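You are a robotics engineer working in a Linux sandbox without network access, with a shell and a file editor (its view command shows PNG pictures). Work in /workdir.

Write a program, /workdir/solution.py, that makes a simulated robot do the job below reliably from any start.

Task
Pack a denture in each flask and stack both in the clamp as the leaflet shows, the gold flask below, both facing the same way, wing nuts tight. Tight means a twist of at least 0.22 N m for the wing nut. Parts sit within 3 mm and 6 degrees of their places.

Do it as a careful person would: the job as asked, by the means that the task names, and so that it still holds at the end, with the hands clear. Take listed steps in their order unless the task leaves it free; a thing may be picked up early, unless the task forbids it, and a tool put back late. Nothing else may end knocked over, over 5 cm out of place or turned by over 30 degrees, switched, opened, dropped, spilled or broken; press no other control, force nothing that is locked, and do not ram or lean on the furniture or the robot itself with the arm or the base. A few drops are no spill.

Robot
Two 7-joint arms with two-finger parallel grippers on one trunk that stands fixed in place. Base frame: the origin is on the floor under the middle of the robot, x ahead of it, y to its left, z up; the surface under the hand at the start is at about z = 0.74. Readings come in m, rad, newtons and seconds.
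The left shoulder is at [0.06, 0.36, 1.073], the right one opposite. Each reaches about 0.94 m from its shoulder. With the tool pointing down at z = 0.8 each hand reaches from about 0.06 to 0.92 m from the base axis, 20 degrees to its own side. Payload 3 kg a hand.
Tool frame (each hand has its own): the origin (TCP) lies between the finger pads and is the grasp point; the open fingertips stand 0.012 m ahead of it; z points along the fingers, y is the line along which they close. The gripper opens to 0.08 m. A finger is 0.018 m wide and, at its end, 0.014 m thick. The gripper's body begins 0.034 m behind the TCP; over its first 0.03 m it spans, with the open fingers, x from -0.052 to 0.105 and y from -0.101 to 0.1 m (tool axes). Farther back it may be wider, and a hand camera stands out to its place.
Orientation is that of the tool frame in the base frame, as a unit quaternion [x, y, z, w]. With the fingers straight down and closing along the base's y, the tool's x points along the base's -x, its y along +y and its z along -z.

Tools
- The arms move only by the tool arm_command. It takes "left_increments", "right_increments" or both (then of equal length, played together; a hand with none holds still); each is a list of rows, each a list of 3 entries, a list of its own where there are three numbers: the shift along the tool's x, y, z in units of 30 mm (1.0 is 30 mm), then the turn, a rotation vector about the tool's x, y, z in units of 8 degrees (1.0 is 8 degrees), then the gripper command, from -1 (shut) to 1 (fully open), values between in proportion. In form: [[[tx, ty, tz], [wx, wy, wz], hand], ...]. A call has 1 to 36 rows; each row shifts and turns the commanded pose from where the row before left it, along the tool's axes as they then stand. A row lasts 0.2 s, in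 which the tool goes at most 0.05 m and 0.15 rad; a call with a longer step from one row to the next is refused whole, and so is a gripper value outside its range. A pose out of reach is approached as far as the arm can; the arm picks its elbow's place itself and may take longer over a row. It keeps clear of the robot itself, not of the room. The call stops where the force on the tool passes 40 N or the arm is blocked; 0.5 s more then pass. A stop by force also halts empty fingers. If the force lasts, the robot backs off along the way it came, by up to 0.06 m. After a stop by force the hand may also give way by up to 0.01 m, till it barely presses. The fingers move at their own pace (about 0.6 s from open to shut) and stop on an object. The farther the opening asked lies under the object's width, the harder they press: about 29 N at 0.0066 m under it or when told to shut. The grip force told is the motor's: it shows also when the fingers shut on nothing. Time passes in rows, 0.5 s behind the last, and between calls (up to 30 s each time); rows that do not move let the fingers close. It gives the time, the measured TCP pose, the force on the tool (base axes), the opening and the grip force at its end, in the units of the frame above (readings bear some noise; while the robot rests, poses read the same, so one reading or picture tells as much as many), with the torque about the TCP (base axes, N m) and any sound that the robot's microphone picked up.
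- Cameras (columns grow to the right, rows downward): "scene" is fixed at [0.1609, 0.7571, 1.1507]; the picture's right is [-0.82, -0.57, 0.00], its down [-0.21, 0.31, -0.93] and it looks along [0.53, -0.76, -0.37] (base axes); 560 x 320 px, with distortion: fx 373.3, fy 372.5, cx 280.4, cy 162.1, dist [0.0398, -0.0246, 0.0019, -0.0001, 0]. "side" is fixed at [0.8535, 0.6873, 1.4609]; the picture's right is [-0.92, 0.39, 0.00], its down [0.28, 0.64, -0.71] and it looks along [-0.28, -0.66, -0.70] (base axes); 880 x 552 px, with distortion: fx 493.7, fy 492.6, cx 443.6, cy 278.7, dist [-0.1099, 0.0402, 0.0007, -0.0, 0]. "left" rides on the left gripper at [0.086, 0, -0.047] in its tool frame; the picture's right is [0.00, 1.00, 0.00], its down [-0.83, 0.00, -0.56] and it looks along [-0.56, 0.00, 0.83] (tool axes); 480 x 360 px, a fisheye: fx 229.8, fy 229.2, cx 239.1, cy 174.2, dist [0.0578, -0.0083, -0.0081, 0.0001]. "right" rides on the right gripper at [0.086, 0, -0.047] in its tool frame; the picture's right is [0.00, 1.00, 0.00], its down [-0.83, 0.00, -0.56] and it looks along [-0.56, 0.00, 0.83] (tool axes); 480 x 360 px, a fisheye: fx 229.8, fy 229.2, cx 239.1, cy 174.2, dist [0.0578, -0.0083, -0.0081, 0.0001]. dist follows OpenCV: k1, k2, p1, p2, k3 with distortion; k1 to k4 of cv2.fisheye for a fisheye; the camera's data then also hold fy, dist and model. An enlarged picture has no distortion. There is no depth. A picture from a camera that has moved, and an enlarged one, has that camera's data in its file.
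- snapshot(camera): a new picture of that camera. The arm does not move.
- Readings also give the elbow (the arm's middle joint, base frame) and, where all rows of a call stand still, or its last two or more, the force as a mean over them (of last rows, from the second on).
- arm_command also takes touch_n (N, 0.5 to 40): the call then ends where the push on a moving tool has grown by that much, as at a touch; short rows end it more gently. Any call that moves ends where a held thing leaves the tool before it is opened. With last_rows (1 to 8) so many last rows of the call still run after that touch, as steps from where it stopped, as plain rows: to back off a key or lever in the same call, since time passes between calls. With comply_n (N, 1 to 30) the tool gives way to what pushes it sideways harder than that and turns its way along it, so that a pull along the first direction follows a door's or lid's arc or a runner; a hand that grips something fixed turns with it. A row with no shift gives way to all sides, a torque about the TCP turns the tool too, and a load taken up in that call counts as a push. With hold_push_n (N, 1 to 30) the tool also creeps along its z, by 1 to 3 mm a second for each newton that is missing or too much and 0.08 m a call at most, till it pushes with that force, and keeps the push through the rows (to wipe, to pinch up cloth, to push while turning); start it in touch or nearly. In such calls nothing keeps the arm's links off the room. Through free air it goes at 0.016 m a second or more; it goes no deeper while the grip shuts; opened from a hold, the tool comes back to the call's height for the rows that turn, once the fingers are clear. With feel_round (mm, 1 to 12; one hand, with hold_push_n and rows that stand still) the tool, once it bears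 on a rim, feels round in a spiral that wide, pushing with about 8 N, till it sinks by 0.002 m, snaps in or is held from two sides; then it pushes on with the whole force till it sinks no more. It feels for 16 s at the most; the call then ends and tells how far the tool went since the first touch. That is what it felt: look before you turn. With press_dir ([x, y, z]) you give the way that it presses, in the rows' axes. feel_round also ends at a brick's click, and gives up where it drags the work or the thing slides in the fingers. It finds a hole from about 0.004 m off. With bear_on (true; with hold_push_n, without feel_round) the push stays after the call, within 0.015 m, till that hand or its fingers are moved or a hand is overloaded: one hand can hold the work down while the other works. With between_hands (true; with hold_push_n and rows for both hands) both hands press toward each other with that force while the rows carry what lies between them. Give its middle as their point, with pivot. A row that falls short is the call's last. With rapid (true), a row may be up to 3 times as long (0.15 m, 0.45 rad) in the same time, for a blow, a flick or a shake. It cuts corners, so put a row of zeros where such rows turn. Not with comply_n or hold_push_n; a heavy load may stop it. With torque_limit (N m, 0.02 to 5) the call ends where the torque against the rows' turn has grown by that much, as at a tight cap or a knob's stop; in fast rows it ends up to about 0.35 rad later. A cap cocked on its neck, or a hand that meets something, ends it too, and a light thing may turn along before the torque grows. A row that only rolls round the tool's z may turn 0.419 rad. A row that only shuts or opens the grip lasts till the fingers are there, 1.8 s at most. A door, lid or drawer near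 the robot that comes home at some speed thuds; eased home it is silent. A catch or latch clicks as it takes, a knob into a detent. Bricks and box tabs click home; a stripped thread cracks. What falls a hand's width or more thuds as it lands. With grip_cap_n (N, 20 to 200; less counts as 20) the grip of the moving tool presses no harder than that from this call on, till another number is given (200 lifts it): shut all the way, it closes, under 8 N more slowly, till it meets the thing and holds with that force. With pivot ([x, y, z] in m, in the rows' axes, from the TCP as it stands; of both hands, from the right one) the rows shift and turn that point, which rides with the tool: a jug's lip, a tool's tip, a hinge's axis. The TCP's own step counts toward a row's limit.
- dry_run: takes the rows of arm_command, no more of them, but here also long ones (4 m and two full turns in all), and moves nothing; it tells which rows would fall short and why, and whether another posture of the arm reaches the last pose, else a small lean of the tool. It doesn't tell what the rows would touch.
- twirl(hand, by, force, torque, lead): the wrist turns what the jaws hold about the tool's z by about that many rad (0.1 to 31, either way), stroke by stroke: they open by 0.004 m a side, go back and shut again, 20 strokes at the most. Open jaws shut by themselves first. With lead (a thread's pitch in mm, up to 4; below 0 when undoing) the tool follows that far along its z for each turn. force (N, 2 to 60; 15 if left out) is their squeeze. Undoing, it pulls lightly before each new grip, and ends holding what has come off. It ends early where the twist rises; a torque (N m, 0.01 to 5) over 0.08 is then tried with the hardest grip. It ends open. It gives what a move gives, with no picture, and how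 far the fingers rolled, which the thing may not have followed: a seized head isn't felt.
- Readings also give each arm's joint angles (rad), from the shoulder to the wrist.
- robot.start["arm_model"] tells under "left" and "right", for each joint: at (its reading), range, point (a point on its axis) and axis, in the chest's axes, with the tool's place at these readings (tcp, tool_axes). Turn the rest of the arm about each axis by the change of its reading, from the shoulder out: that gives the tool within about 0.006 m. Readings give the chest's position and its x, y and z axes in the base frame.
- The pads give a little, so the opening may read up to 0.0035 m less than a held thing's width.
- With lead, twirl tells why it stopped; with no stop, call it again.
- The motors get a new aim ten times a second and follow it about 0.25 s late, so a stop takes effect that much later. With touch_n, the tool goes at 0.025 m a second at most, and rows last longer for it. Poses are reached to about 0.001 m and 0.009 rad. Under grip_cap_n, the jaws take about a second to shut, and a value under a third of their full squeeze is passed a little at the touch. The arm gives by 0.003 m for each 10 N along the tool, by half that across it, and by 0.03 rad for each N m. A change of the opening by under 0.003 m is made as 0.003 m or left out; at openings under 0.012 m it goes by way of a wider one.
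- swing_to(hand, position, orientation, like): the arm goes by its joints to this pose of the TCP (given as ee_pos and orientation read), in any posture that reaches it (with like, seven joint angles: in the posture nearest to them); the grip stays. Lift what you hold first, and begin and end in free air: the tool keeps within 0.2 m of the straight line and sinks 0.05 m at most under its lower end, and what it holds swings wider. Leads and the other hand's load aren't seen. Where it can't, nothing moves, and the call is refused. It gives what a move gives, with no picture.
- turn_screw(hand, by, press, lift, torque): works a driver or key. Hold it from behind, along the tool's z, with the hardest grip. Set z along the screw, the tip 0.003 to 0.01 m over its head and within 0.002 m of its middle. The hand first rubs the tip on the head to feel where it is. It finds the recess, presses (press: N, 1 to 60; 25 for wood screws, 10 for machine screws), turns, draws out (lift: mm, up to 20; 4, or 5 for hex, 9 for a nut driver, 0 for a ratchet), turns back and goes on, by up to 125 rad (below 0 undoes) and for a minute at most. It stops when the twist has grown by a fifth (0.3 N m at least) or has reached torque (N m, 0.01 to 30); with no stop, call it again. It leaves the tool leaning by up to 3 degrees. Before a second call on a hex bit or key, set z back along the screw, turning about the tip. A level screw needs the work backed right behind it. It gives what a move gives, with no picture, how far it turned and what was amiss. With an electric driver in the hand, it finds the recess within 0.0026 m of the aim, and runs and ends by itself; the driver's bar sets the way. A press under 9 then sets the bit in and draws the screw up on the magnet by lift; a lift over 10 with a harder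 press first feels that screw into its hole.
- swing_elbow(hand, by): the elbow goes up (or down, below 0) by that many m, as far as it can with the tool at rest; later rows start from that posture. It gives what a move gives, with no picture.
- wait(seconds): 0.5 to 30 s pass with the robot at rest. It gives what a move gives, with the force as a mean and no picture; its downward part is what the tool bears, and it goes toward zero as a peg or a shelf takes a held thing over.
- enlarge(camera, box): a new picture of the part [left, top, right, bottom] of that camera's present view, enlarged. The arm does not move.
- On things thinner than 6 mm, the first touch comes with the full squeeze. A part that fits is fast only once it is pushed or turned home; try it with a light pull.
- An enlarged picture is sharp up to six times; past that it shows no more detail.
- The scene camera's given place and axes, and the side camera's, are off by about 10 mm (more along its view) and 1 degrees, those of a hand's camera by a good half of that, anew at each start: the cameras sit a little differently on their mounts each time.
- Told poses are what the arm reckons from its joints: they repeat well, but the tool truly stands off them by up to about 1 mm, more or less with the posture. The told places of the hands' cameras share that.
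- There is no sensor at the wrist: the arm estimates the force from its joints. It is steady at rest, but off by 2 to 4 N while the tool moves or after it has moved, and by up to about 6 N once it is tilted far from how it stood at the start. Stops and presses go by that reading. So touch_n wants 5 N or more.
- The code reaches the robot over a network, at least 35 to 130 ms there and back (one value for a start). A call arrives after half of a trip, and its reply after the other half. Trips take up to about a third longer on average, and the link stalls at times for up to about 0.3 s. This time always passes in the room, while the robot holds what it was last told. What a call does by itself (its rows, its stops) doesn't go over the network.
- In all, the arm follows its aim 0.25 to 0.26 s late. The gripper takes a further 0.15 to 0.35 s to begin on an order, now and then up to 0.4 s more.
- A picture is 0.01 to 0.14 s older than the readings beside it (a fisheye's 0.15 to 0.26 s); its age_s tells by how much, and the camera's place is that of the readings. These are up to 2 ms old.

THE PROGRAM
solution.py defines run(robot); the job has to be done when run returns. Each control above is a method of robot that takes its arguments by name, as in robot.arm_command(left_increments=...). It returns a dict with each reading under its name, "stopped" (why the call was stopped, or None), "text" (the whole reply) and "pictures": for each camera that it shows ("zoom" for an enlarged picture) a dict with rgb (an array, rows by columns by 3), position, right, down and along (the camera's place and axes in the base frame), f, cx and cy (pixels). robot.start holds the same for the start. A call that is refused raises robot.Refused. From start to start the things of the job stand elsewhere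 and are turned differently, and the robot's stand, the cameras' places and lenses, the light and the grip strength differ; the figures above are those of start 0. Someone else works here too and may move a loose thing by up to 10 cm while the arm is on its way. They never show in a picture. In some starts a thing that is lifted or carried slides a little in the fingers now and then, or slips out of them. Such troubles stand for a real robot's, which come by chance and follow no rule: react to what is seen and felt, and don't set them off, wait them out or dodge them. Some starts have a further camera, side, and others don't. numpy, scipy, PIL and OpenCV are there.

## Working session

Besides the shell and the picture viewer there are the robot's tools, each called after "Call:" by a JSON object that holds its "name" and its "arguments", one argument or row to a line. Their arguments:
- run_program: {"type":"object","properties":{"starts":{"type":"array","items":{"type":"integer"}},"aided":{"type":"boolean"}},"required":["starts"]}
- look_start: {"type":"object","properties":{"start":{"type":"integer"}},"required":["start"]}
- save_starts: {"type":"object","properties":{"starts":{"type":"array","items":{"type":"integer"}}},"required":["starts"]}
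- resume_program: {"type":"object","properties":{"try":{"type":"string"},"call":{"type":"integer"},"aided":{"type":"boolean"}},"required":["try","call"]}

Start 0 reads:
time: 0.0
left_ee_pos: [0.6337, 0.24, 1.044]
left_orientation: [0.001, 1.0, 0.0, 0.0]
left_force: [0.0, 0.0, 0.0]
left_ft_torque: [0.0, 0.0, 0.0]
left_finger_gap: 0.08
left_grip_force: 0.1
left_joint angles: [0.122, 0.14, 0.089, 1.963, -0.014, 1.04, 0.215]
left_elbow: [0.1832, 0.3381, 1.375]
right_ee_pos: [0.5177, -0.2217, 1.0533]
right_orientation: [0.0, 1.0, 0.0, 0.0]
right_force: [0.0, 0.0, 0.0]
right_ft_torque: [0.0, 0.0, 0.0]
right_finger_gap: 0.08
right_grip_force: 0.1
right_joint angles: [0.199, -0.188, 0.091, 2.33, 0.021, 0.997, 0.278]
right_elbow: [0.0799, -0.3481, 1.3989]
chest position: [0.0, 0.0, 1.0731]
chest axes: [[1.0, 0.0, 0.0], [0.0, 1.0, 0.0], [0.0, 0.0, 1.0]]
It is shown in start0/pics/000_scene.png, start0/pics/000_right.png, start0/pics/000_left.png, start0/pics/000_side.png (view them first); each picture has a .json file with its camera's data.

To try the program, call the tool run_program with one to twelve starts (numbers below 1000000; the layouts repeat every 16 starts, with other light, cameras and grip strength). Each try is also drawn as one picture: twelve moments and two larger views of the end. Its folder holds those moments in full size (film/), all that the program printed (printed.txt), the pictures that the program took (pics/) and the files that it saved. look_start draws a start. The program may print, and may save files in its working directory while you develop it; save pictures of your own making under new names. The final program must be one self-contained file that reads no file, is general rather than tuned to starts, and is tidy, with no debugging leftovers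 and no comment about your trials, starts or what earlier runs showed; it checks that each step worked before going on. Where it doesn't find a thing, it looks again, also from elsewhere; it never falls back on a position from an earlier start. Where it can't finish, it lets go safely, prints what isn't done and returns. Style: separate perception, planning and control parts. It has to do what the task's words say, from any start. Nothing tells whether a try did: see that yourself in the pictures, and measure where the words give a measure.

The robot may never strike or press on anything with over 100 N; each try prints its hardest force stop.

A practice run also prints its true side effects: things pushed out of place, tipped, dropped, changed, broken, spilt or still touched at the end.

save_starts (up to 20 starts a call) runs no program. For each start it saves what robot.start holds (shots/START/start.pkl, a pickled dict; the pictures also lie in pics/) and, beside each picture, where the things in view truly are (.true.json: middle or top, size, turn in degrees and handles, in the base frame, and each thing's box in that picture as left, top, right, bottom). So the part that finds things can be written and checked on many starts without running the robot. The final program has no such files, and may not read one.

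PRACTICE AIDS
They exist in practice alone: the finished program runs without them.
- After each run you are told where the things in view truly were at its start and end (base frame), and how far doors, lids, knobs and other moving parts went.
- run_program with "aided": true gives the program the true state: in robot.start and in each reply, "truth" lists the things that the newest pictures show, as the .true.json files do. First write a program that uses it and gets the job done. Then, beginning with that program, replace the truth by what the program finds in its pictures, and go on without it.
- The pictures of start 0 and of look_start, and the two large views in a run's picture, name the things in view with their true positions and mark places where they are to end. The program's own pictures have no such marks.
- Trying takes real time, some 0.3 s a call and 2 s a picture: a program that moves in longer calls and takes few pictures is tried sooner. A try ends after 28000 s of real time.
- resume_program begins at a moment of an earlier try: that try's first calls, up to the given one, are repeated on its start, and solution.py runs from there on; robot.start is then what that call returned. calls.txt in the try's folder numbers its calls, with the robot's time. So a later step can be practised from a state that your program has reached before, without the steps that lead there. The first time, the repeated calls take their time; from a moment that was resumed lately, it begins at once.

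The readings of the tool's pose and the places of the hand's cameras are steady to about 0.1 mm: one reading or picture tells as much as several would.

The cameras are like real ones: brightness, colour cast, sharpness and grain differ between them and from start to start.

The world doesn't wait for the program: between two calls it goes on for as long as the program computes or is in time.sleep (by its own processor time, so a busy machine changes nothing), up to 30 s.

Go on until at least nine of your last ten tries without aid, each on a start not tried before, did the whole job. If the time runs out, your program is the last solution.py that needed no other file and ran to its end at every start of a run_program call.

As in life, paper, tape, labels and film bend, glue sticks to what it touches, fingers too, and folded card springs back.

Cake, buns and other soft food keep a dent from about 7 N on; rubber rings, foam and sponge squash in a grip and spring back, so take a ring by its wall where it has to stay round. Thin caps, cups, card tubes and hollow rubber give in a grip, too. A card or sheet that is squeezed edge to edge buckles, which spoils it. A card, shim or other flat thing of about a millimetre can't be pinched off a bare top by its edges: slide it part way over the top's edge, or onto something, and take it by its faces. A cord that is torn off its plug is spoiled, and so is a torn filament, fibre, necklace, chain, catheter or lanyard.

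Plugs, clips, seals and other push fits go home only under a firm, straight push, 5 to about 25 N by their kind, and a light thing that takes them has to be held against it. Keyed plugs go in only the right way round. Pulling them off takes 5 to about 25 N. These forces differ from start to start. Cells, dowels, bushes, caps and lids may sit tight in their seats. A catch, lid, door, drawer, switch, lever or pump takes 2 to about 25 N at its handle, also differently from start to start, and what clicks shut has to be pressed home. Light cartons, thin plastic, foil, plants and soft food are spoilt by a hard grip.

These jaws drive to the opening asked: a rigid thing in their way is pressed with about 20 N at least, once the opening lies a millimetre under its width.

```bash
cd /workdir; ls -laR . | head -50; for f in start0/pics/*.json; do echo $f; cat $f; echo; done
```

```text
.:
total 16
drwxr-xr-x  4 agent agent 4096 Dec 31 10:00 .
drwxr-xr-x 22 root  root  4096 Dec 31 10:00 ..
drwxr-xr-x  2 agent agent 4096 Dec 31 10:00 pics
drwxr-xr-x  3 agent agent 4096 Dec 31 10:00 start0

./pics:
total 8
drwxr-xr-x 2 agent agent 4096 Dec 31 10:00 .
drwxr-xr-x 4 agent agent 4096 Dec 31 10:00 ..

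./start0:
total 12
drwxr-xr-x 3 agent agent 4096 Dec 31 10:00 .
drwxr-xr-x 4 agent agent 4096 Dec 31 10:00 ..
drwxr-xr-x 2 agent agent 4096 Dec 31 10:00 pics

./start0/pics:
total 1448
drwxr-xr-x 2 agent agent   4096 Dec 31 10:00 .
drwxr-xr-x 3 agent agent   4096 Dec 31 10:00 ..
-rw-r--r-- 1 agent agent    274 Jan  1  1970 000_left.json
-rw-r--r-- 1 agent agent 290515 Jan  1  1970 000_left.png
-rw-r--r-- 1 agent agent    275 Jan  1  1970 000_right.json
-rw-r--r-- 1 agent agent 253371 Jan  1  1970 000_right.png
-rw-r--r-- 1 agent agent    278 Jan  1  1970 000_scene.json
-rw-r--r-- 1 agent agent 252029 Jan  1  1970 000_scene.png
-rw-r--r-- 1 agent agent    272 Jan  1  1970 000_side.json
-rw-r--r-- 1 agent agent 659249 Jan  1  1970 000_side.png
start0/pics/000_left.json
{"position": [0.5496, 0.2405, 1.0914], "right": [0.0019, 1.0, -0.0009], "down": [0.8262, -0.0011, 0.5635], "along": [0.5635, -0.0019, -0.8262], "f": 229.8, "cx": 239.1, "cy": 174.2, "fy": 229.2, "dist": [0.0578, -0.0083, -0.0081, 0.0001], "model": "fisheye", "age_s": 0.228}
start0/pics/000_right.json
{"position": [0.4326, -0.2217, 1.0994], "right": [0.0008, 1.0, -0.0003], "down": [0.8258, -0.0005, 0.5641], "along": [0.5641, -0.0007, -0.8258], "f": 229.8, "cx": 239.1, "cy": 174.2, "fy": 229.2, "dist": [0.0578, -0.0083, -0.0081, 0.0001], "model": "fisheye", "age_s": 0.176}
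start0/pics/000_scene.json
{"position": [0.1609, 0.7571, 1.1507], "right": [-0.8216, -0.5701, 0.0], "down": [-0.2119, 0.3053, -0.9284], "along": [0.5293, -0.7627, -0.3717], "f": 373.3, "cx": 280.4, "cy": 162.1, "fy": 372.5, "dist": [0.0398, -0.0246, 0.0019, -0.0001, 0], "model": "radial", "age_s": 0.112}
start0/pics/000_side.json
{"position": [0.8535, 0.6873, 1.4609], "right": [-0.919, 0.3942, 0.0], "down": [0.2765, 0.6446, -0.7128], "along": [-0.281, -0.6551, -0.7014], "f": 493.7, "cx": 443.6, "cy": 278.7, "fy": 492.6, "dist": [-0.1099, 0.0402, 0.0007, -0.0, 0], "model": "radial", "age_s": 0.108}
```

View /workdir/start0/pics/000_scene.png

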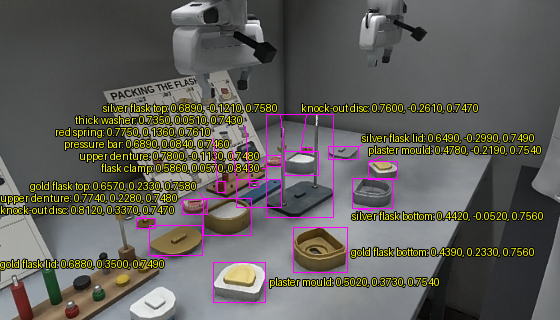

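View /workdir/start0/pics/000_side.png

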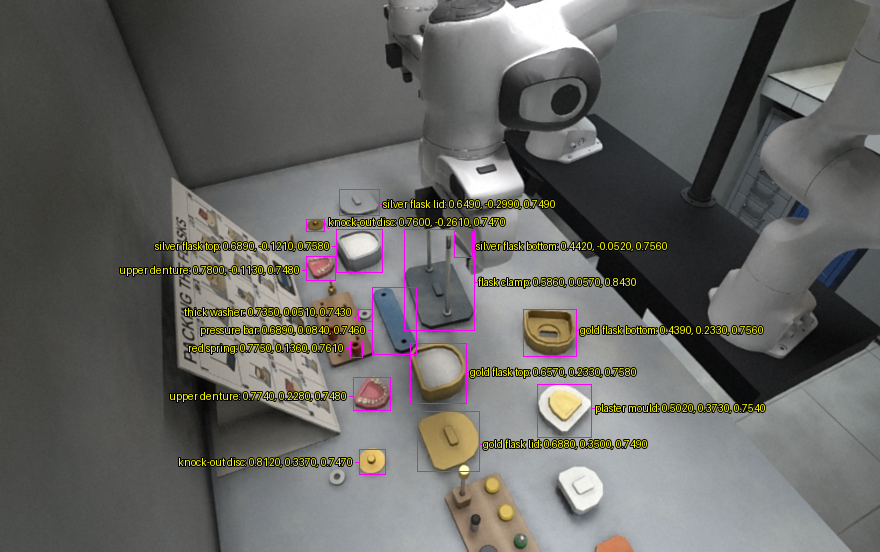

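View /workdir/start0/pics/000_left.png

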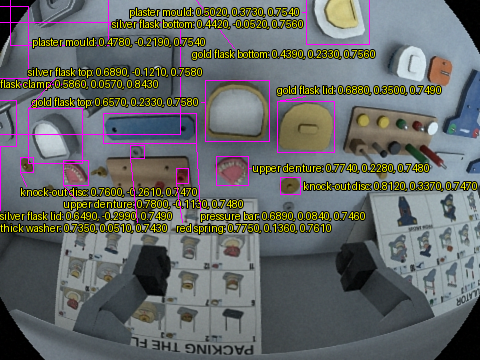

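View /workdir/start0/pics/000_right.png

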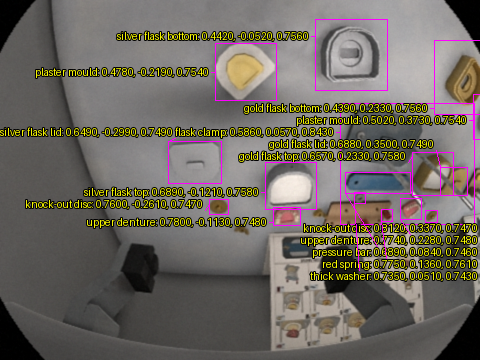

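Call:
{"name": "save_starts", "arguments": {
  "starts": [0,1,2,3,4,5,6,7,8,9,10,11,12,13,14,15]
}}

```text
shots/0: start.pkl, pics/000_scene.true.json, pics/000_right.true.json, pics/000_left.true.json, pics/000_side.true.json
shots/1: start.pkl, pics/000_scene.true.json, pics/000_right.true.json, pics/000_left.true.json, pics/000_side.true.json
shots/2: start.pkl, pics/000_scene.true.json, pics/000_right.true.json, pics/000_left.true.json, pics/000_side.true.json
shots/3: start.pkl, pics/000_scene.true.json, pics/000_right.true.json, pics/000_left.true.json, pics/000_side.true.json
shots/4: start.pkl, pics/000_scene.true.json, pics/000_right.true.json, pics/000_left.true.json, pics/000_side.true.json
shots/5: start.pkl, pics/000_scene.true.json, pics/000_right.true.json, pics/000_left.true.json, pics/000_side.true.json
shots/6: start.pkl, pics/000_scene.true.json, pics/000_right.true.json, pics/000_left.true.json, pics/000_side.true.json
shots/7: start.pkl, pics/000_scene.true.json, pics/000_right.true.json, pics/000_left.true.json, pics/000_side.true.json
shots/8: start.pkl, pics/000_scene.true.json, pics/000_right.true.json, pics/000_left.true.json, pics/000_side.true.json
shots/9: start.pkl, pics/000_scene.true.json, pics/000_right.true.json, pics/000_left.true.json, pics/000_side.true.json
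shots/10: start.pkl, pics/000_scene.true.json, pics/000_right.true.json, pics/000_left.true.json, pics/000_side.true.json
shots/11: start.pkl, pics/000_scene.true.json, pics/000_right.true.json, pics/000_left.true.json, pics/000_side.true.json
shots/12: start.pkl, pics/000_scene.true.json, pics/000_right.true.json, pics/000_left.true.json, pics/000_side.true.json
shots/13: start.pkl, pics/000_scene.true.json, pics/000_right.true.json, pics/000_left.true.json, pics/000_side.true.json
shots/14: start.pkl, pics/000_scene.true.json, pics/000_right.true.json, pics/000_left.true.json, pics/000_side.true.json
shots/15: start.pkl, pics/000_scene.true.json, pics/000_right.true.json, pics/000_left.true.json, pics/000_side.true.json
```

```bash
cd /workdir; nproc; free -g; python3 -c "import cv2, numpy, scipy, PIL; print(cv2.__version__, numpy.__version__, scipy.__version__, PIL.__version__)"; python3 --version; pip list 2>/dev/null; which gcc g++ clang
```

```text
2
               total        used        free      shared  buff/cache   available
Mem:               3           0           3           0           0           3
Swap:              0           0           0
4.12.0 2.3.5 1.16.1 12.3.0
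Python 3.13.15which: no gcc in (/usr/local/sbin:/usr/local/bin:/usr/sbin:/usr/bin:/sbin:/bin)
which: no g++ in (/usr/local/sbin:/usr/local/bin:/usr/sbin:/usr/bin:/sbin:/bin)
which: no clang in (/usr/local/sbin:/usr/local/bin:/usr/sbin:/usr/bin:/sbin:/bin)
```

```bash
cd /workdir; ls shots/0/pics; for c in scene side left right; do echo $c; python3 -c "
import json
d=json.load(open('shots/0/pics/000_$c.true.json'))
if isinstance(d,dict):
    for k,v in d.items():
        if isinstance(v,list):
            print(k)
            for x in v: print('  ',x)
        else: print(k,v)
else:
    for x in d: print(x)
"; done; python3 -c "
import pickle
d=pickle.load(open('shots/0/start.pkl','rb'))
for k,v in d.items():
    if k!='pictures': print(k,v)
for k,v in d['pictures'].items():
    print(k,{a:(b if a!='rgb' else b.shape) for a,b in v.items()})
"
```

```text
000_left.json
000_left.png
000_left.true.json
000_right.json
000_right.png
000_right.true.json
000_scene.json
000_scene.png
000_scene.true.json
000_side.json
000_side.png
000_side.true.json
scene
time_s 0.0
things
   {'name': 'flask clamp', 'centre': [0.586, 0.057, 0.843], 'size': [0.164, 0.104, 0.206], 'yaw': 84.0, 'tilt': 0, 'foot_top_z': [0.74, 0.945], 'box': [266, 114, 333, 217]}
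   {'name': 'gold flask bottom', 'centre': [0.439, 0.233, 0.756], 'size': [0.092, 0.084, 0.033], 'yaw': 153.0, 'tilt': 0, 'foot_top_z': [0.74, 0.773], 'box': [293, 227, 347, 272]}
   {'name': 'knock-out disc', 'centre': [0.812, 0.337, 0.747], 'size': [0.04, 0.04, 0.014], 'yaw': 4.0, 'tilt': 0, 'foot_top_z': [0.74, 0.753], 'box': [136, 218, 155, 228]}
   {'name': 'plaster mould', 'centre': [0.502, 0.373, 0.754], 'size': [0.078, 0.07, 0.028], 'yaw': 21.0, 'tilt': 0, 'foot_top_z': [0.74, 0.768], 'box': [213, 262, 265, 302]}
   {'name': 'upper denture', 'centre': [0.774, 0.228, 0.748], 'size': [0.058, 0.052, 0.017], 'yaw': -136.0, 'tilt': 0, 'foot_top_z': [0.74, 0.757], 'box': [182, 199, 207, 214]}
   {'name': 'gold flask top', 'centre': [0.657, 0.233, 0.758], 'size': [0.092, 0.084, 0.036], 'yaw': -95.0, 'tilt': 0, 'foot_top_z': [0.74, 0.776], 'box': [203, 198, 251, 235]}
   {'name': 'gold flask lid', 'centre': [0.688, 0.35, 0.749], 'size': [0.092, 0.084, 0.019], 'yaw': -92.0, 'tilt': 0, 'foot_top_z': [0.74, 0.759], 'box': [149, 225, 202, 255]}
   {'name': 'silver flask bottom', 'centre': [0.442, -0.052, 0.756], 'size': [0.092, 0.084, 0.033], 'yaw': -81.0, 'tilt': 0, 'foot_top_z': [0.74, 0.773], 'box': [352, 178, 392, 208]}
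   {'name': 'knock-out disc', 'centre': [0.76, -0.261, 0.747], 'size': [0.04, 0.04, 0.014], 'yaw': -63.0, 'tilt': 0, 'foot_top_z': [0.74, 0.753], 'box': [301, 147, 312, 152]}
   {'name': 'plaster mould', 'centre': [0.478, -0.219, 0.754], 'size': [0.078, 0.07, 0.028], 'yaw': -45.0, 'tilt': 0, 'foot_top_z': [0.74, 0.768], 'box': [368, 161, 397, 179]}
   {'name': 'upper denture', 'centre': [0.78, -0.113, 0.748], 'size': [0.058, 0.052, 0.017], 'yaw': -83.0, 'tilt': 0, 'foot_top_z': [0.74, 0.757], 'box': [266, 155, 281, 166]}
   {'name': 'silver flask top', 'centre': [0.689, -0.121, 0.758], 'size': [0.092, 0.084, 0.036], 'yaw': -85.0, 'tilt': 0, 'foot_top_z': [0.74, 0.776], 'box': [284, 151, 318, 175]}
   {'name': 'silver flask lid', 'centre': [0.649, -0.299, 0.749], 'size': [0.092, 0.084, 0.019], 'yaw': 94.0, 'tilt': 0, 'foot_top_z': [0.74, 0.759], 'box': [328, 146, 358, 159]}
   {'name': 'pressure bar', 'centre': [0.689, 0.084, 0.746], 'size': [0.16, 0.04, 0.012], 'yaw': -91.0, 'tilt': 0, 'foot_top_z': [0.74, 0.752], 'box': [236, 179, 281, 207]}
   {'name': 'red spring', 'centre': [0.775, 0.136, 0.761], 'size': [0.018, 0.017, 0.022], 'yaw': -177.0, 'tilt': 0, 'foot_top_z': [0.75, 0.772], 'box': [217, 181, 225, 192]}
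   {'name': 'thick washer', 'centre': [0.735, 0.051, 0.743], 'size': [0.024, 0.023, 0.007], 'yaw': -135.0, 'tilt': 0, 'foot_top_z': [0.74, 0.747], 'box': [249, 182, 258, 187]}
side
time_s 0.0
things
   {'name': 'flask clamp', 'centre': [0.586, 0.057, 0.843], 'size': [0.164, 0.104, 0.206], 'yaw': 84.0, 'tilt': 0, 'foot_top_z': [0.74, 0.945], 'box': [404, 229, 474, 330]}
   {'name': 'gold flask bottom', 'centre': [0.439, 0.233, 0.756], 'size': [0.092, 0.084, 0.033], 'yaw': 153.0, 'tilt': 0, 'foot_top_z': [0.74, 0.773], 'box': [523, 309, 576, 356]}
   {'name': 'knock-out disc', 'centre': [0.812, 0.337, 0.747], 'size': [0.04, 0.04, 0.014], 'yaw': 4.0, 'tilt': 0, 'foot_top_z': [0.74, 0.753], 'box': [359, 449, 385, 474]}
   {'name': 'plaster mould', 'centre': [0.502, 0.373, 0.754], 'size': [0.078, 0.07, 0.028], 'yaw': 21.0, 'tilt': 0, 'foot_top_z': [0.74, 0.768], 'box': [537, 384, 591, 437]}
   {'name': 'upper denture', 'centre': [0.774, 0.228, 0.748], 'size': [0.058, 0.052, 0.017], 'yaw': -136.0, 'tilt': 0, 'foot_top_z': [0.74, 0.757], 'box': [353, 377, 390, 410]}
   {'name': 'gold flask top', 'centre': [0.657, 0.233, 0.758], 'size': [0.092, 0.084, 0.036], 'yaw': -95.0, 'tilt': 0, 'foot_top_z': [0.74, 0.776], 'box': [410, 343, 466, 403]}
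   {'name': 'gold flask lid', 'centre': [0.688, 0.35, 0.749], 'size': [0.092, 0.084, 0.019], 'yaw': -92.0, 'tilt': 0, 'foot_top_z': [0.74, 0.759], 'box': [417, 411, 479, 471]}
   {'name': 'silver flask bottom', 'centre': [0.442, -0.052, 0.756], 'size': [0.092, 0.084, 0.033], 'yaw': -81.0, 'tilt': 0, 'foot_top_z': [0.74, 0.773], 'box': [454, 231, 472, 257]}
   {'name': 'knock-out disc', 'centre': [0.76, -0.261, 0.747], 'size': [0.04, 0.04, 0.014], 'yaw': -63.0, 'tilt': 0, 'foot_top_z': [0.74, 0.753], 'box': [306, 219, 324, 231]}
   {'name': 'plaster mould', 'centre': [0.478, -0.219, 0.754], 'size': [0.078, 0.07, 0.028], 'yaw': -45.0, 'tilt': 0, 'foot_top_z': [0.74, 0.768]}
   {'name': 'upper denture', 'centre': [0.78, -0.113, 0.748], 'size': [0.058, 0.052, 0.017], 'yaw': -83.0, 'tilt': 0, 'foot_top_z': [0.74, 0.757], 'box': [306, 256, 335, 280]}
   {'name': 'silver flask top', 'centre': [0.689, -0.121, 0.758], 'size': [0.092, 0.084, 0.036], 'yaw': -85.0, 'tilt': 0, 'foot_top_z': [0.74, 0.776], 'box': [336, 229, 382, 272]}
   {'name': 'silver flask lid', 'centre': [0.649, -0.299, 0.749], 'size': [0.092, 0.084, 0.019], 'yaw': 94.0, 'tilt': 0, 'foot_top_z': [0.74, 0.759], 'box': [339, 189, 379, 215]}
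   {'name': 'pressure bar', 'centre': [0.689, 0.084, 0.746], 'size': [0.16, 0.04, 0.012], 'yaw': -91.0, 'tilt': 0, 'foot_top_z': [0.74, 0.752], 'box': [372, 287, 416, 354]}
   {'name': 'red spring', 'centre': [0.775, 0.136, 0.761], 'size': [0.018, 0.017, 0.022], 'yaw': -177.0, 'tilt': 0, 'foot_top_z': [0.75, 0.772], 'box': [350, 341, 362, 357]}
   {'name': 'thick washer', 'centre': [0.735, 0.051, 0.743], 'size': [0.024, 0.023, 0.007], 'yaw': -135.0, 'tilt': 0, 'foot_top_z': [0.74, 0.747], 'box': [358, 309, 372, 321]}
left
time_s 0.0
things
   {'name': 'flask clamp', 'centre': [0.586, 0.057, 0.843], 'size': [0.164, 0.104, 0.206], 'yaw': 84.0, 'tilt': 0, 'foot_top_z': [0.74, 0.945], 'box': [-13, 22, 180, 134]}
   {'name': 'gold flask bottom', 'centre': [0.439, 0.233, 0.756], 'size': [0.092, 0.084, 0.033], 'yaw': 153.0, 'tilt': 0, 'foot_top_z': [0.74, 0.773], 'box': [192, -78, 277, -5]}
   {'name': 'knock-out disc', 'centre': [0.812, 0.337, 0.747], 'size': [0.04, 0.04, 0.014], 'yaw': 4.0, 'tilt': 0, 'foot_top_z': [0.74, 0.753], 'box': [280, 177, 300, 194]}
   {'name': 'plaster mould', 'centre': [0.502, 0.373, 0.754], 'size': [0.078, 0.07, 0.028], 'yaw': 21.0, 'tilt': 0, 'foot_top_z': [0.74, 0.768], 'box': [306, -25, 369, 44]}
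   {'name': 'upper denture', 'centre': [0.774, 0.228, 0.748], 'size': [0.058, 0.052, 0.017], 'yaw': -136.0, 'tilt': 0, 'foot_top_z': [0.74, 0.757], 'box': [216, 156, 248, 185]}
   {'name': 'gold flask top', 'centre': [0.657, 0.233, 0.758], 'size': [0.092, 0.084, 0.036], 'yaw': -95.0, 'tilt': 0, 'foot_top_z': [0.74, 0.776], 'box': [205, 80, 269, 141]}
   {'name': 'gold flask lid', 'centre': [0.688, 0.35, 0.749], 'size': [0.092, 0.084, 0.019], 'yaw': -92.0, 'tilt': 0, 'foot_top_z': [0.74, 0.759], 'box': [277, 101, 334, 152]}
   {'name': 'silver flask bottom', 'centre': [0.442, -0.052, 0.756], 'size': [0.092, 0.084, 0.033], 'yaw': -81.0, 'tilt': 0, 'foot_top_z': [0.74, 0.773], 'box': [10, -52, 108, 45]}
   {'name': 'knock-out disc', 'centre': [0.76, -0.261, 0.747], 'size': [0.04, 0.04, 0.014], 'yaw': -63.0, 'tilt': 0, 'foot_top_z': [0.74, 0.753], 'box': [20, 157, 33, 172]}
   {'name': 'plaster mould', 'centre': [0.478, -0.219, 0.754], 'size': [0.078, 0.07, 0.028], 'yaw': -45.0, 'tilt': 0, 'foot_top_z': [0.74, 0.768], 'box': [-21, 6, 28, 78]}
   {'name': 'upper denture', 'centre': [0.78, -0.113, 0.748], 'size': [0.058, 0.052, 0.017], 'yaw': -83.0, 'tilt': 0, 'foot_top_z': [0.74, 0.757], 'box': [63, 160, 88, 185]}
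   {'name': 'silver flask top', 'centre': [0.689, -0.121, 0.758], 'size': [0.092, 0.084, 0.036], 'yaw': -85.0, 'tilt': 0, 'foot_top_z': [0.74, 0.776], 'box': [28, 108, 82, 163]}
   {'name': 'silver flask lid', 'centre': [0.649, -0.299, 0.749], 'size': [0.092, 0.084, 0.019], 'yaw': 94.0, 'tilt': 0, 'foot_top_z': [0.74, 0.759], 'box': [-18, 100, 16, 146]}
   {'name': 'pressure bar', 'centre': [0.689, 0.084, 0.746], 'size': [0.16, 0.04, 0.012], 'yaw': -91.0, 'tilt': 0, 'foot_top_z': [0.74, 0.752], 'box': [103, 113, 196, 143]}
   {'name': 'red spring', 'centre': [0.775, 0.136, 0.761], 'size': [0.018, 0.017, 0.022], 'yaw': -177.0, 'tilt': 0, 'foot_top_z': [0.75, 0.772], 'box': [176, 168, 188, 183]}
   {'name': 'thick washer', 'centre': [0.735, 0.051, 0.743], 'size': [0.024, 0.023, 0.007], 'yaw': -135.0, 'tilt': 0, 'foot_top_z': [0.74, 0.747], 'box': [130, 145, 144, 158]}
right
time_s 0.0
things
   {'name': 'flask clamp', 'centre': [0.586, 0.057, 0.843], 'size': [0.164, 0.104, 0.206], 'yaw': 84.0, 'tilt': 0, 'foot_top_z': [0.74, 0.945], 'box': [340, 103, 474, 224]}
   {'name': 'gold flask bottom', 'centre': [0.439, 0.233, 0.756], 'size': [0.092, 0.084, 0.033], 'yaw': 153.0, 'tilt': 0, 'foot_top_z': [0.74, 0.773], 'box': [434, 40, 491, 114]}
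   {'name': 'knock-out disc', 'centre': [0.812, 0.337, 0.747], 'size': [0.04, 0.04, 0.014], 'yaw': 4.0, 'tilt': 0, 'foot_top_z': [0.74, 0.753], 'box': [425, 210, 437, 222]}
   {'name': 'plaster mould', 'centre': [0.502, 0.373, 0.754], 'size': [0.078, 0.07, 0.028], 'yaw': 21.0, 'tilt': 0, 'foot_top_z': [0.74, 0.768], 'box': [473, 94, 504, 139]}
   {'name': 'upper denture', 'centre': [0.774, 0.228, 0.748], 'size': [0.058, 0.052, 0.017], 'yaw': -136.0, 'tilt': 0, 'foot_top_z': [0.74, 0.757], 'box': [400, 198, 421, 219]}
   {'name': 'gold flask top', 'centre': [0.657, 0.233, 0.758], 'size': [0.092, 0.084, 0.036], 'yaw': -95.0, 'tilt': 0, 'foot_top_z': [0.74, 0.776], 'box': [412, 152, 453, 195]}
   {'name': 'gold flask lid', 'centre': [0.688, 0.35, 0.749], 'size': [0.092, 0.084, 0.019], 'yaw': -92.0, 'tilt': 0, 'foot_top_z': [0.74, 0.759], 'box': [440, 167, 467, 195]}
   {'name': 'silver flask bottom', 'centre': [0.442, -0.052, 0.756], 'size': [0.092, 0.084, 0.033], 'yaw': -81.0, 'tilt': 0, 'foot_top_z': [0.74, 0.773], 'box': [315, 19, 387, 90]}
   {'name': 'knock-out disc', 'centre': [0.76, -0.261, 0.747], 'size': [0.04, 0.04, 0.014], 'yaw': -63.0, 'tilt': 0, 'foot_top_z': [0.74, 0.753], 'box': [209, 199, 228, 214]}
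   {'name': 'plaster mould', 'centre': [0.478, -0.219, 0.754], 'size': [0.078, 0.07, 0.028], 'yaw': -45.0, 'tilt': 0, 'foot_top_z': [0.74, 0.768], 'box': [215, 43, 276, 100]}
   {'name': 'upper denture', 'centre': [0.78, -0.113, 0.748], 'size': [0.058, 0.052, 0.017], 'yaw': -83.0, 'tilt': 0, 'foot_top_z': [0.74, 0.757], 'box': [273, 207, 300, 225]}
   {'name': 'silver flask top', 'centre': [0.689, -0.121, 0.758], 'size': [0.092, 0.084, 0.036], 'yaw': -85.0, 'tilt': 0, 'foot_top_z': [0.74, 0.776], 'box': [265, 162, 316, 209]}
   {'name': 'silver flask lid', 'centre': [0.649, -0.299, 0.749], 'size': [0.092, 0.084, 0.019], 'yaw': 94.0, 'tilt': 0, 'foot_top_z': [0.74, 0.759], 'box': [168, 141, 221, 183]}
   {'name': 'pressure bar', 'centre': [0.689, 0.084, 0.746], 'size': [0.16, 0.04, 0.012], 'yaw': -91.0, 'tilt': 0, 'foot_top_z': [0.74, 0.752], 'box': [345, 172, 410, 193]}
   {'name': 'red spring', 'centre': [0.775, 0.136, 0.761], 'size': [0.018, 0.017, 0.022], 'yaw': -177.0, 'tilt': 0, 'foot_top_z': [0.75, 0.772], 'box': [381, 209, 392, 221]}
   {'name': 'thick washer', 'centre': [0.735, 0.051, 0.743], 'size': [0.024, 0.023, 0.007], 'yaw': -135.0, 'tilt': 0, 'foot_top_z': [0.74, 0.747], 'box': [354, 192, 365, 203]}
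stopped None
text time: 0.0
left_ee_pos: [0.6337, 0.24, 1.044]
left_orientation: [0.001, 1.0, 0.0, 0.0]
left_force: [0.0, 0.0, 0.0]
left_ft_torque: [0.0, 0.0, 0.0]
left_finger_gap: 0.08
left_grip_force: 0.1
left_joint angles: [0.122, 0.14, 0.089, 1.963, -0.014, 1.04, 0.215]
left_elbow: [0.1832, 0.3381, 1.375]
right_ee_pos: [0.5177, -0.2217, 1.0533]
right_orientation: [0.0, 1.0, 0.0, 0.0]
right_force: [0.0, 0.0, 0.0]
right_ft_torque: [0.0, 0.0, 0.0]
right_finger_gap: 0.08
right_grip_force: 0.1
right_joint angles: [0.199, -0.188, 0.091, 2.33, 0.021, 0.997, 0.278]
right_elbow: [0.0799, -0.3481, 1.3989]
chest position: [0.0, 0.0, 1.0731]
chest axes: [[1.0, 0.0, 0.0], [0.0, 1.0, 0.0], [0.0, 0.0, 1.0]]
time 0.0
left_ee_pos [0.6337, 0.24, 1.044]
left_orientation [0.001, 1.0, 0.0, 0.0]
left_force [0.0, 0.0, 0.0]
left_ft_torque [0.0, 0.0, 0.0]
left_finger_gap 0.08
left_grip_force 0.1
left_joint angles [0.122, 0.14, 0.089, 1.963, -0.014, 1.04, 0.215]
left_elbow [0.1832, 0.3381, 1.375]
right_ee_pos [0.5177, -0.2217, 1.0533]
right_orientation [0.0, 1.0, 0.0, 0.0]
right_force [0.0, 0.0, 0.0]
right_ft_torque [0.0, 0.0, 0.0]
right_finger_gap 0.08
right_grip_force 0.1
right_joint angles [0.199, -0.188, 0.091, 2.33, 0.021, 0.997, 0.278]
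right_elbow [0.0799, -0.3481, 1.3989]
chest position [0.0, 0.0, 1.0731]
chest axes [[1.0, 0.0, 0.0], [0.0, 1.0, 0.0], [0.0, 0.0, 1.0]]
arm_model {'left': {'at': [0.1213, 0.13893, 0.08831, 1.96367, -0.01396, 1.03934, 0.21468], 'range': [[-2.86234, 2.86234], [-1.72788, 1.72788], [-2.86234, 2.86234], [0.10472, 3.03687], [-2.86234, 2.86234], [-0.57596, 3.12414], [-3.64774, 2.07694]], 'point': [[0.06, 0.36, 0.0], [0.06, 0.36, 0.0], [0.1034, 0.3547, 0.313], [0.1834, 0.3376, 0.3016], [0.5478, 0.2588, 0.1782], [0.5478, 0.2588, 0.1782], [0.6338, 0.24, 0.0712]], 'axis': [[0.0, 0.0, -1.0], [0.1211, 0.9926, 0.0], [-0.1375, 0.0168, -0.9904], [0.2073, 0.9782, -0.0122], [-0.8421, 0.1848, 0.5066], [0.2142, 0.9768, -0.0002], [-0.0001, 0.0002, 1.0]], 'slides': [False, False, False, False, False, False, False], 'tcp': [0.6338, 0.24, -0.0288], 'tool_axes': [[-1.0, 0.0013, -0.0001], [0.0013, 1.0, -0.0002], [0.0001, -0.0002, -1.0]]}, 'right': {'at': [0.19949, -0.1878, 0.09093, 2.33054, 0.02042, 0.99711, 0.27768], 'range': [[-2.86234, 2.86234], [-1.72788, 1.72788], [-2.86234, 2.86234], [0.10472, 3.03687], [-2.86234, 2.86234], [-0.57596, 3.12414], [-3.64774, 2.07694]], 'point': [[0.06, -0.36, 0.0], [0.06, -0.36, 0.0], [0.0022, -0.3717, 0.3104], [0.0798, -0.3484, 0.3258], [0.4327, -0.246, 0.187], [0.4327, -0.246, 0.187], [0.5174, -0.2218, 0.0801]], 'axis': [[0.0, 0.0, 1.0], [-0.1982, 0.9802, 0.0], [-0.183, -0.037, 0.9824], [-0.2848, 0.9585, -0.0169], [0.8082, 0.2305, -0.5419], [-0.2742, 0.9617, 0.0002], [0.0008, 0.0004, -1.0]], 'slides': [False, False, False, False, False, False, False], 'tcp': [0.5175, -0.2218, -0.0199], 'tool_axes': [[-1.0, -0.0001, -0.0008], [-0.0001, 1.0, 0.0004], [0.0008, 0.0004, -1.0]]}}
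scene {'position': array([0.1609, 0.7571, 1.1507]), 'right': array([-0.8216, -0.5701,  0.    ]), 'down': array([-0.2119,  0.3053, -0.9284]), 'along': array([ 0.5293, -0.7627, -0.3717]), 'f': 373.3, 'cx': 280.4, 'cy': 162.1, 'fy': 372.5, 'dist': array([ 0.0398, -0.0246,  0.0019, -0.0001,  0.    ]), 'model': 'radial', 'age_s': 0.112, 'rgb': (320, 560, 3)}
right {'position': array([ 0.4326, -0.2217,  1.0994]), 'right': array([ 8.e-04,  1.e+00, -3.e-04]), 'down': array([ 8.258e-01, -5.000e-04,  5.641e-01]), 'along': array([ 5.641e-01, -7.000e-04, -8.258e-01]), 'f': 229.8, 'cx': 239.1, 'cy': 174.2, 'fy': 229.2, 'dist': array([ 0.0578, -0.0083, -0.0081,  0.0001]), 'model': 'fisheye', 'age_s': 0.176, 'rgb': (360, 480, 3)}
left {'position': array([0.5496, 0.2405, 1.0914]), 'right': array([ 1.9e-03,  1.0e+00, -9.0e-04]), 'down': array([ 0.8262, -0.0011,  0.5635]), 'along': array([ 0.5635, -0.0019, -0.8262]), 'f': 229.8, 'cx': 239.1, 'cy': 174.2, 'fy': 229.2, 'dist': array([ 0.0578, -0.0083, -0.0081,  0.0001]), 'model': 'fisheye', 'age_s': 0.228, 'rgb': (360, 480, 3)}
side {'position': array([0.8535, 0.6873, 1.4609]), 'right': array([-0.919 ,  0.3942,  0.    ]), 'down': array([ 0.2765,  0.6446, -0.7128]), 'along': array([-0.281 , -0.6551, -0.7014]), 'f': 493.7, 'cx': 443.6, 'cy': 278.7, 'fy': 492.6, 'dist': array([-0.1099,  0.0402,  0.0007, -0.    ,  0.    ]), 'model': 'radial', 'age_s': 0.108, 'rgb': (552, 880, 3)}
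```

```bash
cd /workdir; mkdir -p tmp; cat > mont.py <<'E'
import sys, cv2, numpy as np
def mont(files, cols, out, scale=1.0, labels=None):
    ims=[cv2.imread(f) if isinstance(f,str) else f for f in files]
    h=max(i.shape[0] for i in ims); w=max(i.shape[1] for i in ims)
    rows=(len(ims)+cols-1)//cols
    M=np.zeros((rows*h,cols*w,3),np.uint8)
    for k,i in enumerate(ims):
        M[k//cols*h:k//cols*h+i.shape[0], k%cols*w:k%cols*w+i.shape[1]]=i
        if labels: cv2.putText(M,str(labels[k]),(k%cols*w+3,k//cols*h+16),0,0.55,(0,255,255),1)
    if scale!=1: M=cv2.resize(M,None,fx=scale,fy=scale,interpolation=cv2.INTER_AREA if scale<1 else cv2.INTER_CUBIC)
    cv2.imwrite(out,M)
if __name__=='__main__':
    import os
    mont(sys.argv[4:],int(sys.argv[2]),sys.argv[1],float(sys.argv[3]),[os.path.basename(f)[:-4] for f in sys.argv[4:]])
E
python3 -c "
from mont import *
mont([f'shots/{i}/pics/000_side.png' for i in range(8)],2,'tmp/a.png',0.9,list(range(8)))
mont([f'shots/{i}/pics/000_side.png' for i in range(8,16)],2,'tmp/b.png',0.9,list(range(8,16)))
"
python3 - <<'E'
import json,pickle
for s in range(16):
    seen={}
    for c in ['scene','side','left','right']:
        d=json.load(open(f'/workdir/shots/{s}/pics/000_{c}.true.json'))
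        for t in d['things']:
            seen[(t['name'],tuple(t['centre']))]=t
    st=pickle.load(open(f'/workdir/shots/{s}/start.pkl','rb'))
    print(s, st['left_ee_pos'],st['right_ee_pos'],st['chest position'], st['pictures']['scene']['position'], st['pictures']['side']['position'])
    print('   '+'; '.join(f"{t['name'].replace('flask ','')} {t['centre'][0]:.2f},{t['centre'][1]:.2f},{t['foot_top_z'][0]:.3f} y{t['yaw']:.0f}"+(f" T{t['tilt']}" if t['tilt'] else '') for t in seen.values()))
E
```

```text
0 [0.6337, 0.24, 1.044] [0.5177, -0.2217, 1.0533] [0.0, 0.0, 1.0731] [0.1609 0.7571 1.1507] [0.8535 0.6873 1.4609]
   clamp 0.59,0.06,0.740 y84; gold bottom 0.44,0.23,0.740 y153; knock-out disc 0.81,0.34,0.740 y4; plaster mould 0.50,0.37,0.740 y21; upper denture 0.77,0.23,0.740 y-136; gold top 0.66,0.23,0.740 y-95; gold lid 0.69,0.35,0.740 y-92; silver bottom 0.44,-0.05,0.740 y-81; knock-out disc 0.76,-0.26,0.740 y-63; plaster mould 0.48,-0.22,0.740 y-45; upper denture 0.78,-0.11,0.740 y-83; silver top 0.69,-0.12,0.740 y-85; silver lid 0.65,-0.30,0.740 y94; pressure bar 0.69,0.08,0.740 y-91; red spring 0.78,0.14,0.750 y-177; thick washer 0.73,0.05,0.740 y-135
1 [0.5193, 0.1621, 1.0229] [0.4948, -0.2606, 1.0669] [-0.0002, 0.0002, 1.073] [0.1374 0.7356 1.1025] [0.8963 0.5236 1.5921]
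   clamp 0.59,0.01,0.740 y-94; gold bottom 0.46,0.15,0.740 y-94; knock-out disc 0.78,0.15,0.740 y22; plaster mould 0.49,0.33,0.740 y-72; upper denture 0.83,0.34,0.740 y9; gold top 0.67,0.18,0.740 y-90; gold lid 0.66,0.29,0.740 y168; silver bottom 0.44,0.02,0.740 y-67; knock-out disc 0.61,-0.21,0.740 y-130; plaster mould 0.45,-0.14,0.740 y-82; upper denture 0.76,-0.15,0.740 y170; silver top 0.48,-0.30,0.740 y-101; silver lid 0.73,-0.40,0.740 y-91; pressure bar 0.70,0.01,0.740 y-90; red spring 0.52,-0.12,0.740 y-159; thick washer 0.52,-0.20,0.740 y-50
2 [0.4995, 0.2024, 1.0402] [0.5722, -0.2852, 1.0651] [-0.0001, -0.0001, 1.073] [0.0476 0.7724 1.1574] [0.817  0.5789 1.655 ]
   clamp 0.49,0.01,0.740 y171; gold bottom 0.45,0.18,0.740 y-87; knock-out disc 0.77,0.29,0.740 y-113; plaster mould 0.45,0.40,0.740 y-39; upper denture 0.77,0.21,0.740 y1; gold top 0.60,0.24,0.740 y-93; gold lid 0.68,0.36,0.740 y-85; silver bottom 0.42,-0.13,0.740 y-46; knock-out disc 0.59,-0.14,0.740 y178; plaster mould 0.55,-0.25,0.740 y-112; upper denture 0.77,-0.11,0.740 y-101; silver top 0.68,-0.09,0.740 y-98; silver lid 0.76,-0.31,0.740 y159; pressure bar 0.70,0.07,0.740 y-90; red spring 0.78,0.34,0.740 y-9; thick washer 0.75,0.28,0.739 y169 T16
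3 [0.542, 0.1446, 1.076] [0.6038, -0.2363, 1.064] [-0.0001, 0.0001, 1.0732] [0.2886 0.885  1.1814] [0.0893 1.2679 1.9548]
   clamp 0.51,0.09,0.740 y-4; gold bottom 0.39,0.23,0.740 y-30; knock-out disc 0.79,0.32,0.740 y-10; plaster mould 0.57,0.40,0.740 y64; upper denture 0.80,0.23,0.740 y-89; gold top 0.67,0.23,0.740 y-87; gold lid 0.54,0.25,0.740 y49; silver bottom 0.50,-0.07,0.740 y110; knock-out disc 0.53,-0.30,0.740 y123; plaster mould 0.38,-0.24,0.740 y39; upper denture 0.79,-0.15,0.740 y-21; silver top 0.66,-0.10,0.740 y-103; silver lid 0.68,-0.26,0.740 y-100; pressure bar 0.70,0.07,0.740 y-90; red spring 0.62,-0.01,0.740 y33; thick washer 0.67,0.33,0.740 y107
4 [0.4979, 0.2285, 1.0286] [0.6052, -0.2987, 1.0755] [-0.0001, 0.0001, 1.0729] [0.2973 0.8111 1.2769] [0.7582 1.0865 1.5749]
   clamp 0.61,0.06,0.740 y-90; gold bottom 0.43,0.18,0.740 y75; knock-out disc 0.78,0.34,0.740 y115; plaster mould 0.40,0.32,0.740 y-36; upper denture 0.55,0.32,0.740 y-20; gold top 0.74,0.23,0.740 y-76; gold lid 0.68,0.36,0.740 y-85; silver bottom 0.56,-0.14,0.740 y168; knock-out disc 0.77,-0.19,0.740 y-80; plaster mould 0.52,-0.28,0.740 y-131; upper denture 0.62,-0.32,0.740 y84; silver top 0.68,-0.10,0.740 y-91; silver lid 0.67,-0.22,0.740 y-90; pressure bar 0.70,0.05,0.740 y-92; red spring 0.78,0.42,0.740 y-71; thick washer 0.79,-0.17,0.740 y130 T18
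5 [0.6838, 0.1452, 1.0903] [0.4759, -0.3177, 1.0505] [0.0, -0.0001, 1.0731] [0.2611 1.0695 1.4169] [0.7019 1.3121 1.8785]
   clamp 0.59,-0.04,0.740 y-90; gold bottom 0.55,0.12,0.740 y167; knock-out disc 0.81,0.33,0.740 y-127; plaster mould 0.41,0.23,0.740 y10; upper denture 0.76,0.22,0.740 y170; gold top 0.67,0.13,0.740 y-90; gold lid 0.60,0.27,0.740 y4; silver bottom 0.46,-0.17,0.740 y-80; knock-out disc 0.81,-0.30,0.740 y-112; plaster mould 0.49,-0.31,0.740 y-140; upper denture 0.70,-0.24,0.740 y-158; silver top 0.43,-0.05,0.740 y-6; silver lid 0.61,-0.35,0.740 y-7; pressure bar 0.69,-0.06,0.740 y86; red spring 0.75,0.13,0.740 y-120; thick washer 0.83,-0.30,0.738 y-122 T18
6 [0.5687, 0.2894, 1.077] [0.527, -0.2068, 1.0961] [-0.0, -0.0001, 1.0732] [0.2299 0.8231 1.1388] [0.8599 1.0294 1.6235]
   clamp 0.59,0.07,0.740 y-92; gold bottom 0.45,0.24,0.740 y-39; knock-out disc 0.75,0.35,0.740 y107; plaster mould 0.48,0.38,0.740 y-53; upper denture 0.68,0.22,0.740 y-74; gold top 0.46,0.06,0.740 y87; gold lid 0.64,0.33,0.740 y21; silver bottom 0.43,-0.06,0.740 y12; knock-out disc 0.66,-0.37,0.740 y-45; plaster mould 0.50,-0.28,0.740 y159; upper denture 0.59,-0.09,0.740 y-60; silver top 0.70,-0.10,0.740 y73; silver lid 0.67,-0.22,0.740 y-90; pressure bar 0.70,0.07,0.740 y-94; red spring 0.77,0.23,0.740 y-45; thick washer 0.80,-0.02,0.737 y42 T38
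7 [0.6249, 0.2343, 1.0668] [0.522, -0.2989, 1.0468] [0.0001, 0.0, 1.0728] [0.0985 0.6829 1.2414] [0.9154 0.468  1.6659]
   clamp 0.60,0.01,0.740 y-93; gold bottom 0.55,0.20,0.740 y-121; knock-out disc 0.58,0.32,0.740 y60; plaster mould 0.47,0.35,0.740 y-126; upper denture 0.84,0.37,0.740 y-99; gold top 0.67,0.17,0.740 y-89; gold lid 0.68,0.28,0.740 y-92; silver bottom 0.42,-0.07,0.740 y173; knock-out disc 0.59,-0.27,0.740 y-13; plaster mould 0.49,-0.25,0.740 y-115; upper denture 0.72,-0.16,0.740 y96; silver top 0.84,-0.33,0.740 y119; silver lid 0.68,-0.40,0.740 y-50; pressure bar 0.70,-0.02,0.740 y-94; red spring 0.79,0.16,0.740 y126; thick washer 0.80,0.10,0.736 y-136 T53
8 [0.5834, 0.1358, 1.0452] [0.5279, -0.4152, 1.0947] [-0.0001, -0.0, 1.073] [0.2556 0.7612 1.2009] [0.934  0.3997 1.6799]
   clamp 0.58,-0.00,0.740 y1; gold bottom 0.53,0.14,0.740 y-91; knock-out disc 0.83,0.23,0.740 y-110; plaster mould 0.58,0.28,0.740 y-162; upper denture 0.83,0.16,0.740 y-99; gold top 0.68,0.14,0.740 y-91; gold lid 0.73,0.26,0.740 y-88; silver bottom 0.47,-0.14,0.740 y44; knock-out disc 0.72,-0.36,0.740 y-90; plaster mould 0.52,-0.31,0.740 y-28; upper denture 0.85,-0.19,0.740 y-98; silver top 0.71,-0.18,0.740 y171; silver lid 0.83,-0.41,0.740 y42; pressure bar 0.73,-0.03,0.740 y-104; red spring 0.82,-0.10,0.750 y-60; thick washer 0.57,-0.12,0.740 y71
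9 [0.4848, 0.2458, 1.0437] [0.6182, -0.2868, 1.0128] [-0.0, -0.0001, 1.073] [0.3738 0.8575 1.2318] [0.1    1.3889 1.7318]
   clamp 0.59,0.08,0.740 y-91; gold bottom 0.48,0.24,0.740 y-116; knock-out disc 0.79,0.41,0.740 y-174; plaster mould 0.43,0.37,0.740 y-158; upper denture 0.72,0.21,0.740 y-2; gold top 0.61,0.23,0.740 y-102; gold lid 0.66,0.36,0.740 y-91; silver bottom 0.56,-0.09,0.740 y-83; knock-out disc 0.75,-0.23,0.740 y91; plaster mould 0.51,-0.21,0.740 y87; upper denture 0.43,0.03,0.740 y106; silver top 0.68,-0.08,0.740 y-97; silver lid 0.61,-0.21,0.740 y104; pressure bar 0.69,0.07,0.740 y-87; red spring 0.77,0.35,0.740 y69; thick washer 0.78,0.13,0.750 y-44
10 [0.6315, 0.2739, 0.9922] [0.4893, -0.2402, 1.0877] [0.0, -0.0002, 1.0729] [0.2073 1.2653 1.1384] [ 0.9561 -0.3506  1.6724]
   clamp 0.55,0.06,0.740 y-32; gold bottom 0.51,0.25,0.740 y-90; knock-out disc 0.82,0.35,0.740 y-102; plaster mould 0.53,0.41,0.740 y22; upper denture 0.82,0.23,0.740 y-87; gold top 0.69,0.23,0.740 y-75; gold lid 0.66,0.36,0.740 y92; silver bottom 0.60,-0.10,0.740 y-92; knock-out disc 0.51,-0.32,0.740 y-156; plaster mould 0.41,-0.17,0.740 y-121; upper denture 0.82,-0.11,0.740 y-72; silver top 0.70,-0.11,0.740 y-91; silver lid 0.76,-0.26,0.740 y-21; pressure bar 0.75,0.06,0.740 y-93; red spring 0.74,0.36,0.740 y159; thick washer 0.86,-0.27,0.740 y-160
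11 [0.5139, 0.2869, 1.0944] [0.5065, -0.2352, 0.9924] [-0.0001, 0.0001, 1.0729] [0.3265 0.865  1.0755] [0.7978 1.0753 1.5299]
   clamp 0.52,0.05,0.740 y-3; gold bottom 0.48,0.21,0.740 y-101; knock-out disc 0.71,0.19,0.740 y22; plaster mould 0.56,0.34,0.740 y161; upper denture 0.82,0.34,0.740 y-160; gold top 0.60,0.22,0.740 y-84; gold lid 0.69,0.34,0.740 y-92; silver bottom 0.45,-0.08,0.740 y10; knock-out disc 0.57,-0.08,0.740 y169; plaster mould 0.51,-0.24,0.740 y-118; upper denture 0.79,-0.21,0.740 y75; silver top 0.66,-0.09,0.740 y-96; silver lid 0.64,-0.23,0.740 y115; pressure bar 0.66,0.05,0.740 y-95; red spring 0.56,0.14,0.740 y-176; thick washer 0.75,-0.04,0.740 y-152
12 [0.5676, 0.1561, 1.0552] [0.5616, -0.3112, 0.9883] [-0.0001, 0.0001, 1.0731] [0.3341 0.8596 1.1497] [0.8331 0.6202 1.5567]
   clamp 0.61,0.07,0.740 y-90; gold bottom 0.47,0.25,0.740 y-107; knock-out disc 0.82,0.34,0.740 y96; plaster mould 0.46,0.37,0.740 y80; upper denture 0.74,0.23,0.740 y-71; gold top 0.65,0.22,0.740 y-90; gold lid 0.67,0.36,0.740 y-91; silver bottom 0.40,-0.05,0.740 y-18; knock-out disc 0.73,-0.26,0.740 y-20; plaster mould 0.47,-0.22,0.740 y-177; upper denture 0.78,-0.15,0.740 y-106; silver top 0.57,-0.08,0.740 y-107; silver lid 0.63,-0.30,0.740 y-168; pressure bar 0.71,0.07,0.740 y-87; red spring 0.81,0.40,0.740 y20; thick washer 0.48,0.06,0.740 y-2
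13 [0.502, 0.1198, 1.022] [0.4937, -0.2226, 1.0075] [-0.0, -0.0001, 1.073] [0.3981 0.8407 1.0707] [0.812  0.9989 1.6487]
   clamp 0.65,0.02,0.740 y-92; gold bottom 0.54,0.20,0.740 y-99; knock-out disc 0.84,0.32,0.740 y51; plaster mould 0.52,0.34,0.740 y112; upper denture 0.80,0.16,0.740 y-82; gold top 0.71,0.17,0.740 y-89; gold lid 0.70,0.30,0.740 y116; silver bottom 0.51,-0.17,0.740 y139; knock-out disc 0.84,-0.27,0.740 y75; plaster mould 0.56,-0.32,0.740 y97; upper denture 0.81,-0.17,0.740 y141; silver top 0.69,-0.15,0.740 y-119; silver lid 0.67,-0.36,0.740 y-107; pressure bar 0.75,0.01,0.740 y-90; red spring 0.85,0.08,0.750 y-90; thick washer 0.79,0.08,0.738 y81 T51
14 [0.649, 0.2428, 1.0656] [0.5041, -0.2301, 1.0774] [-0.0, 0.0001, 1.0732] [0.2135 0.8383 1.1592] [-0.0482  1.3489  1.7306]
   clamp 0.57,0.10,0.740 y3; gold bottom 0.52,0.23,0.740 y-85; knock-out disc 0.87,0.38,0.740 y29; plaster mould 0.34,0.22,0.740 y-59; upper denture 0.78,0.26,0.740 y84; gold top 0.67,0.23,0.740 y-90; gold lid 0.59,0.36,0.740 y99; silver bottom 0.52,-0.10,0.740 y66; knock-out disc 0.86,-0.19,0.740 y-107; plaster mould 0.51,-0.25,0.740 y-136; upper denture 0.79,-0.07,0.740 y-88; silver top 0.67,-0.14,0.740 y-103; silver lid 0.69,-0.29,0.740 y-56; pressure bar 0.70,0.02,0.740 y-88; red spring 0.76,0.20,0.740 y-78; thick washer 0.78,0.09,0.750 y-39
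15 [0.6447, 0.1335, 1.0126] [0.4894, -0.2548, 0.9983] [-0.0001, -0.0001, 1.0729] [0.2067 0.6697 1.2617] [0.8828 0.7313 1.8522]
   clamp 0.65,0.02,0.740 y-97; gold bottom 0.51,0.04,0.740 y-59; knock-out disc 0.84,0.22,0.740 y93; plaster mould 0.46,0.22,0.740 y-156; upper denture 0.59,0.24,0.740 y13; gold top 0.72,0.17,0.740 y-93; gold lid 0.76,0.31,0.740 y-96; silver bottom 0.55,-0.14,0.740 y-89; knock-out disc 0.81,-0.30,0.740 y56; plaster mould 0.57,-0.30,0.740 y107; upper denture 0.81,-0.20,0.740 y87; silver top 0.68,-0.17,0.740 y-109; silver lid 0.69,-0.35,0.740 y116; pressure bar 0.76,0.01,0.740 y-91; red spring 0.78,-0.14,0.740 y-135; thick washer 0.89,0.28,0.740 y-172
```

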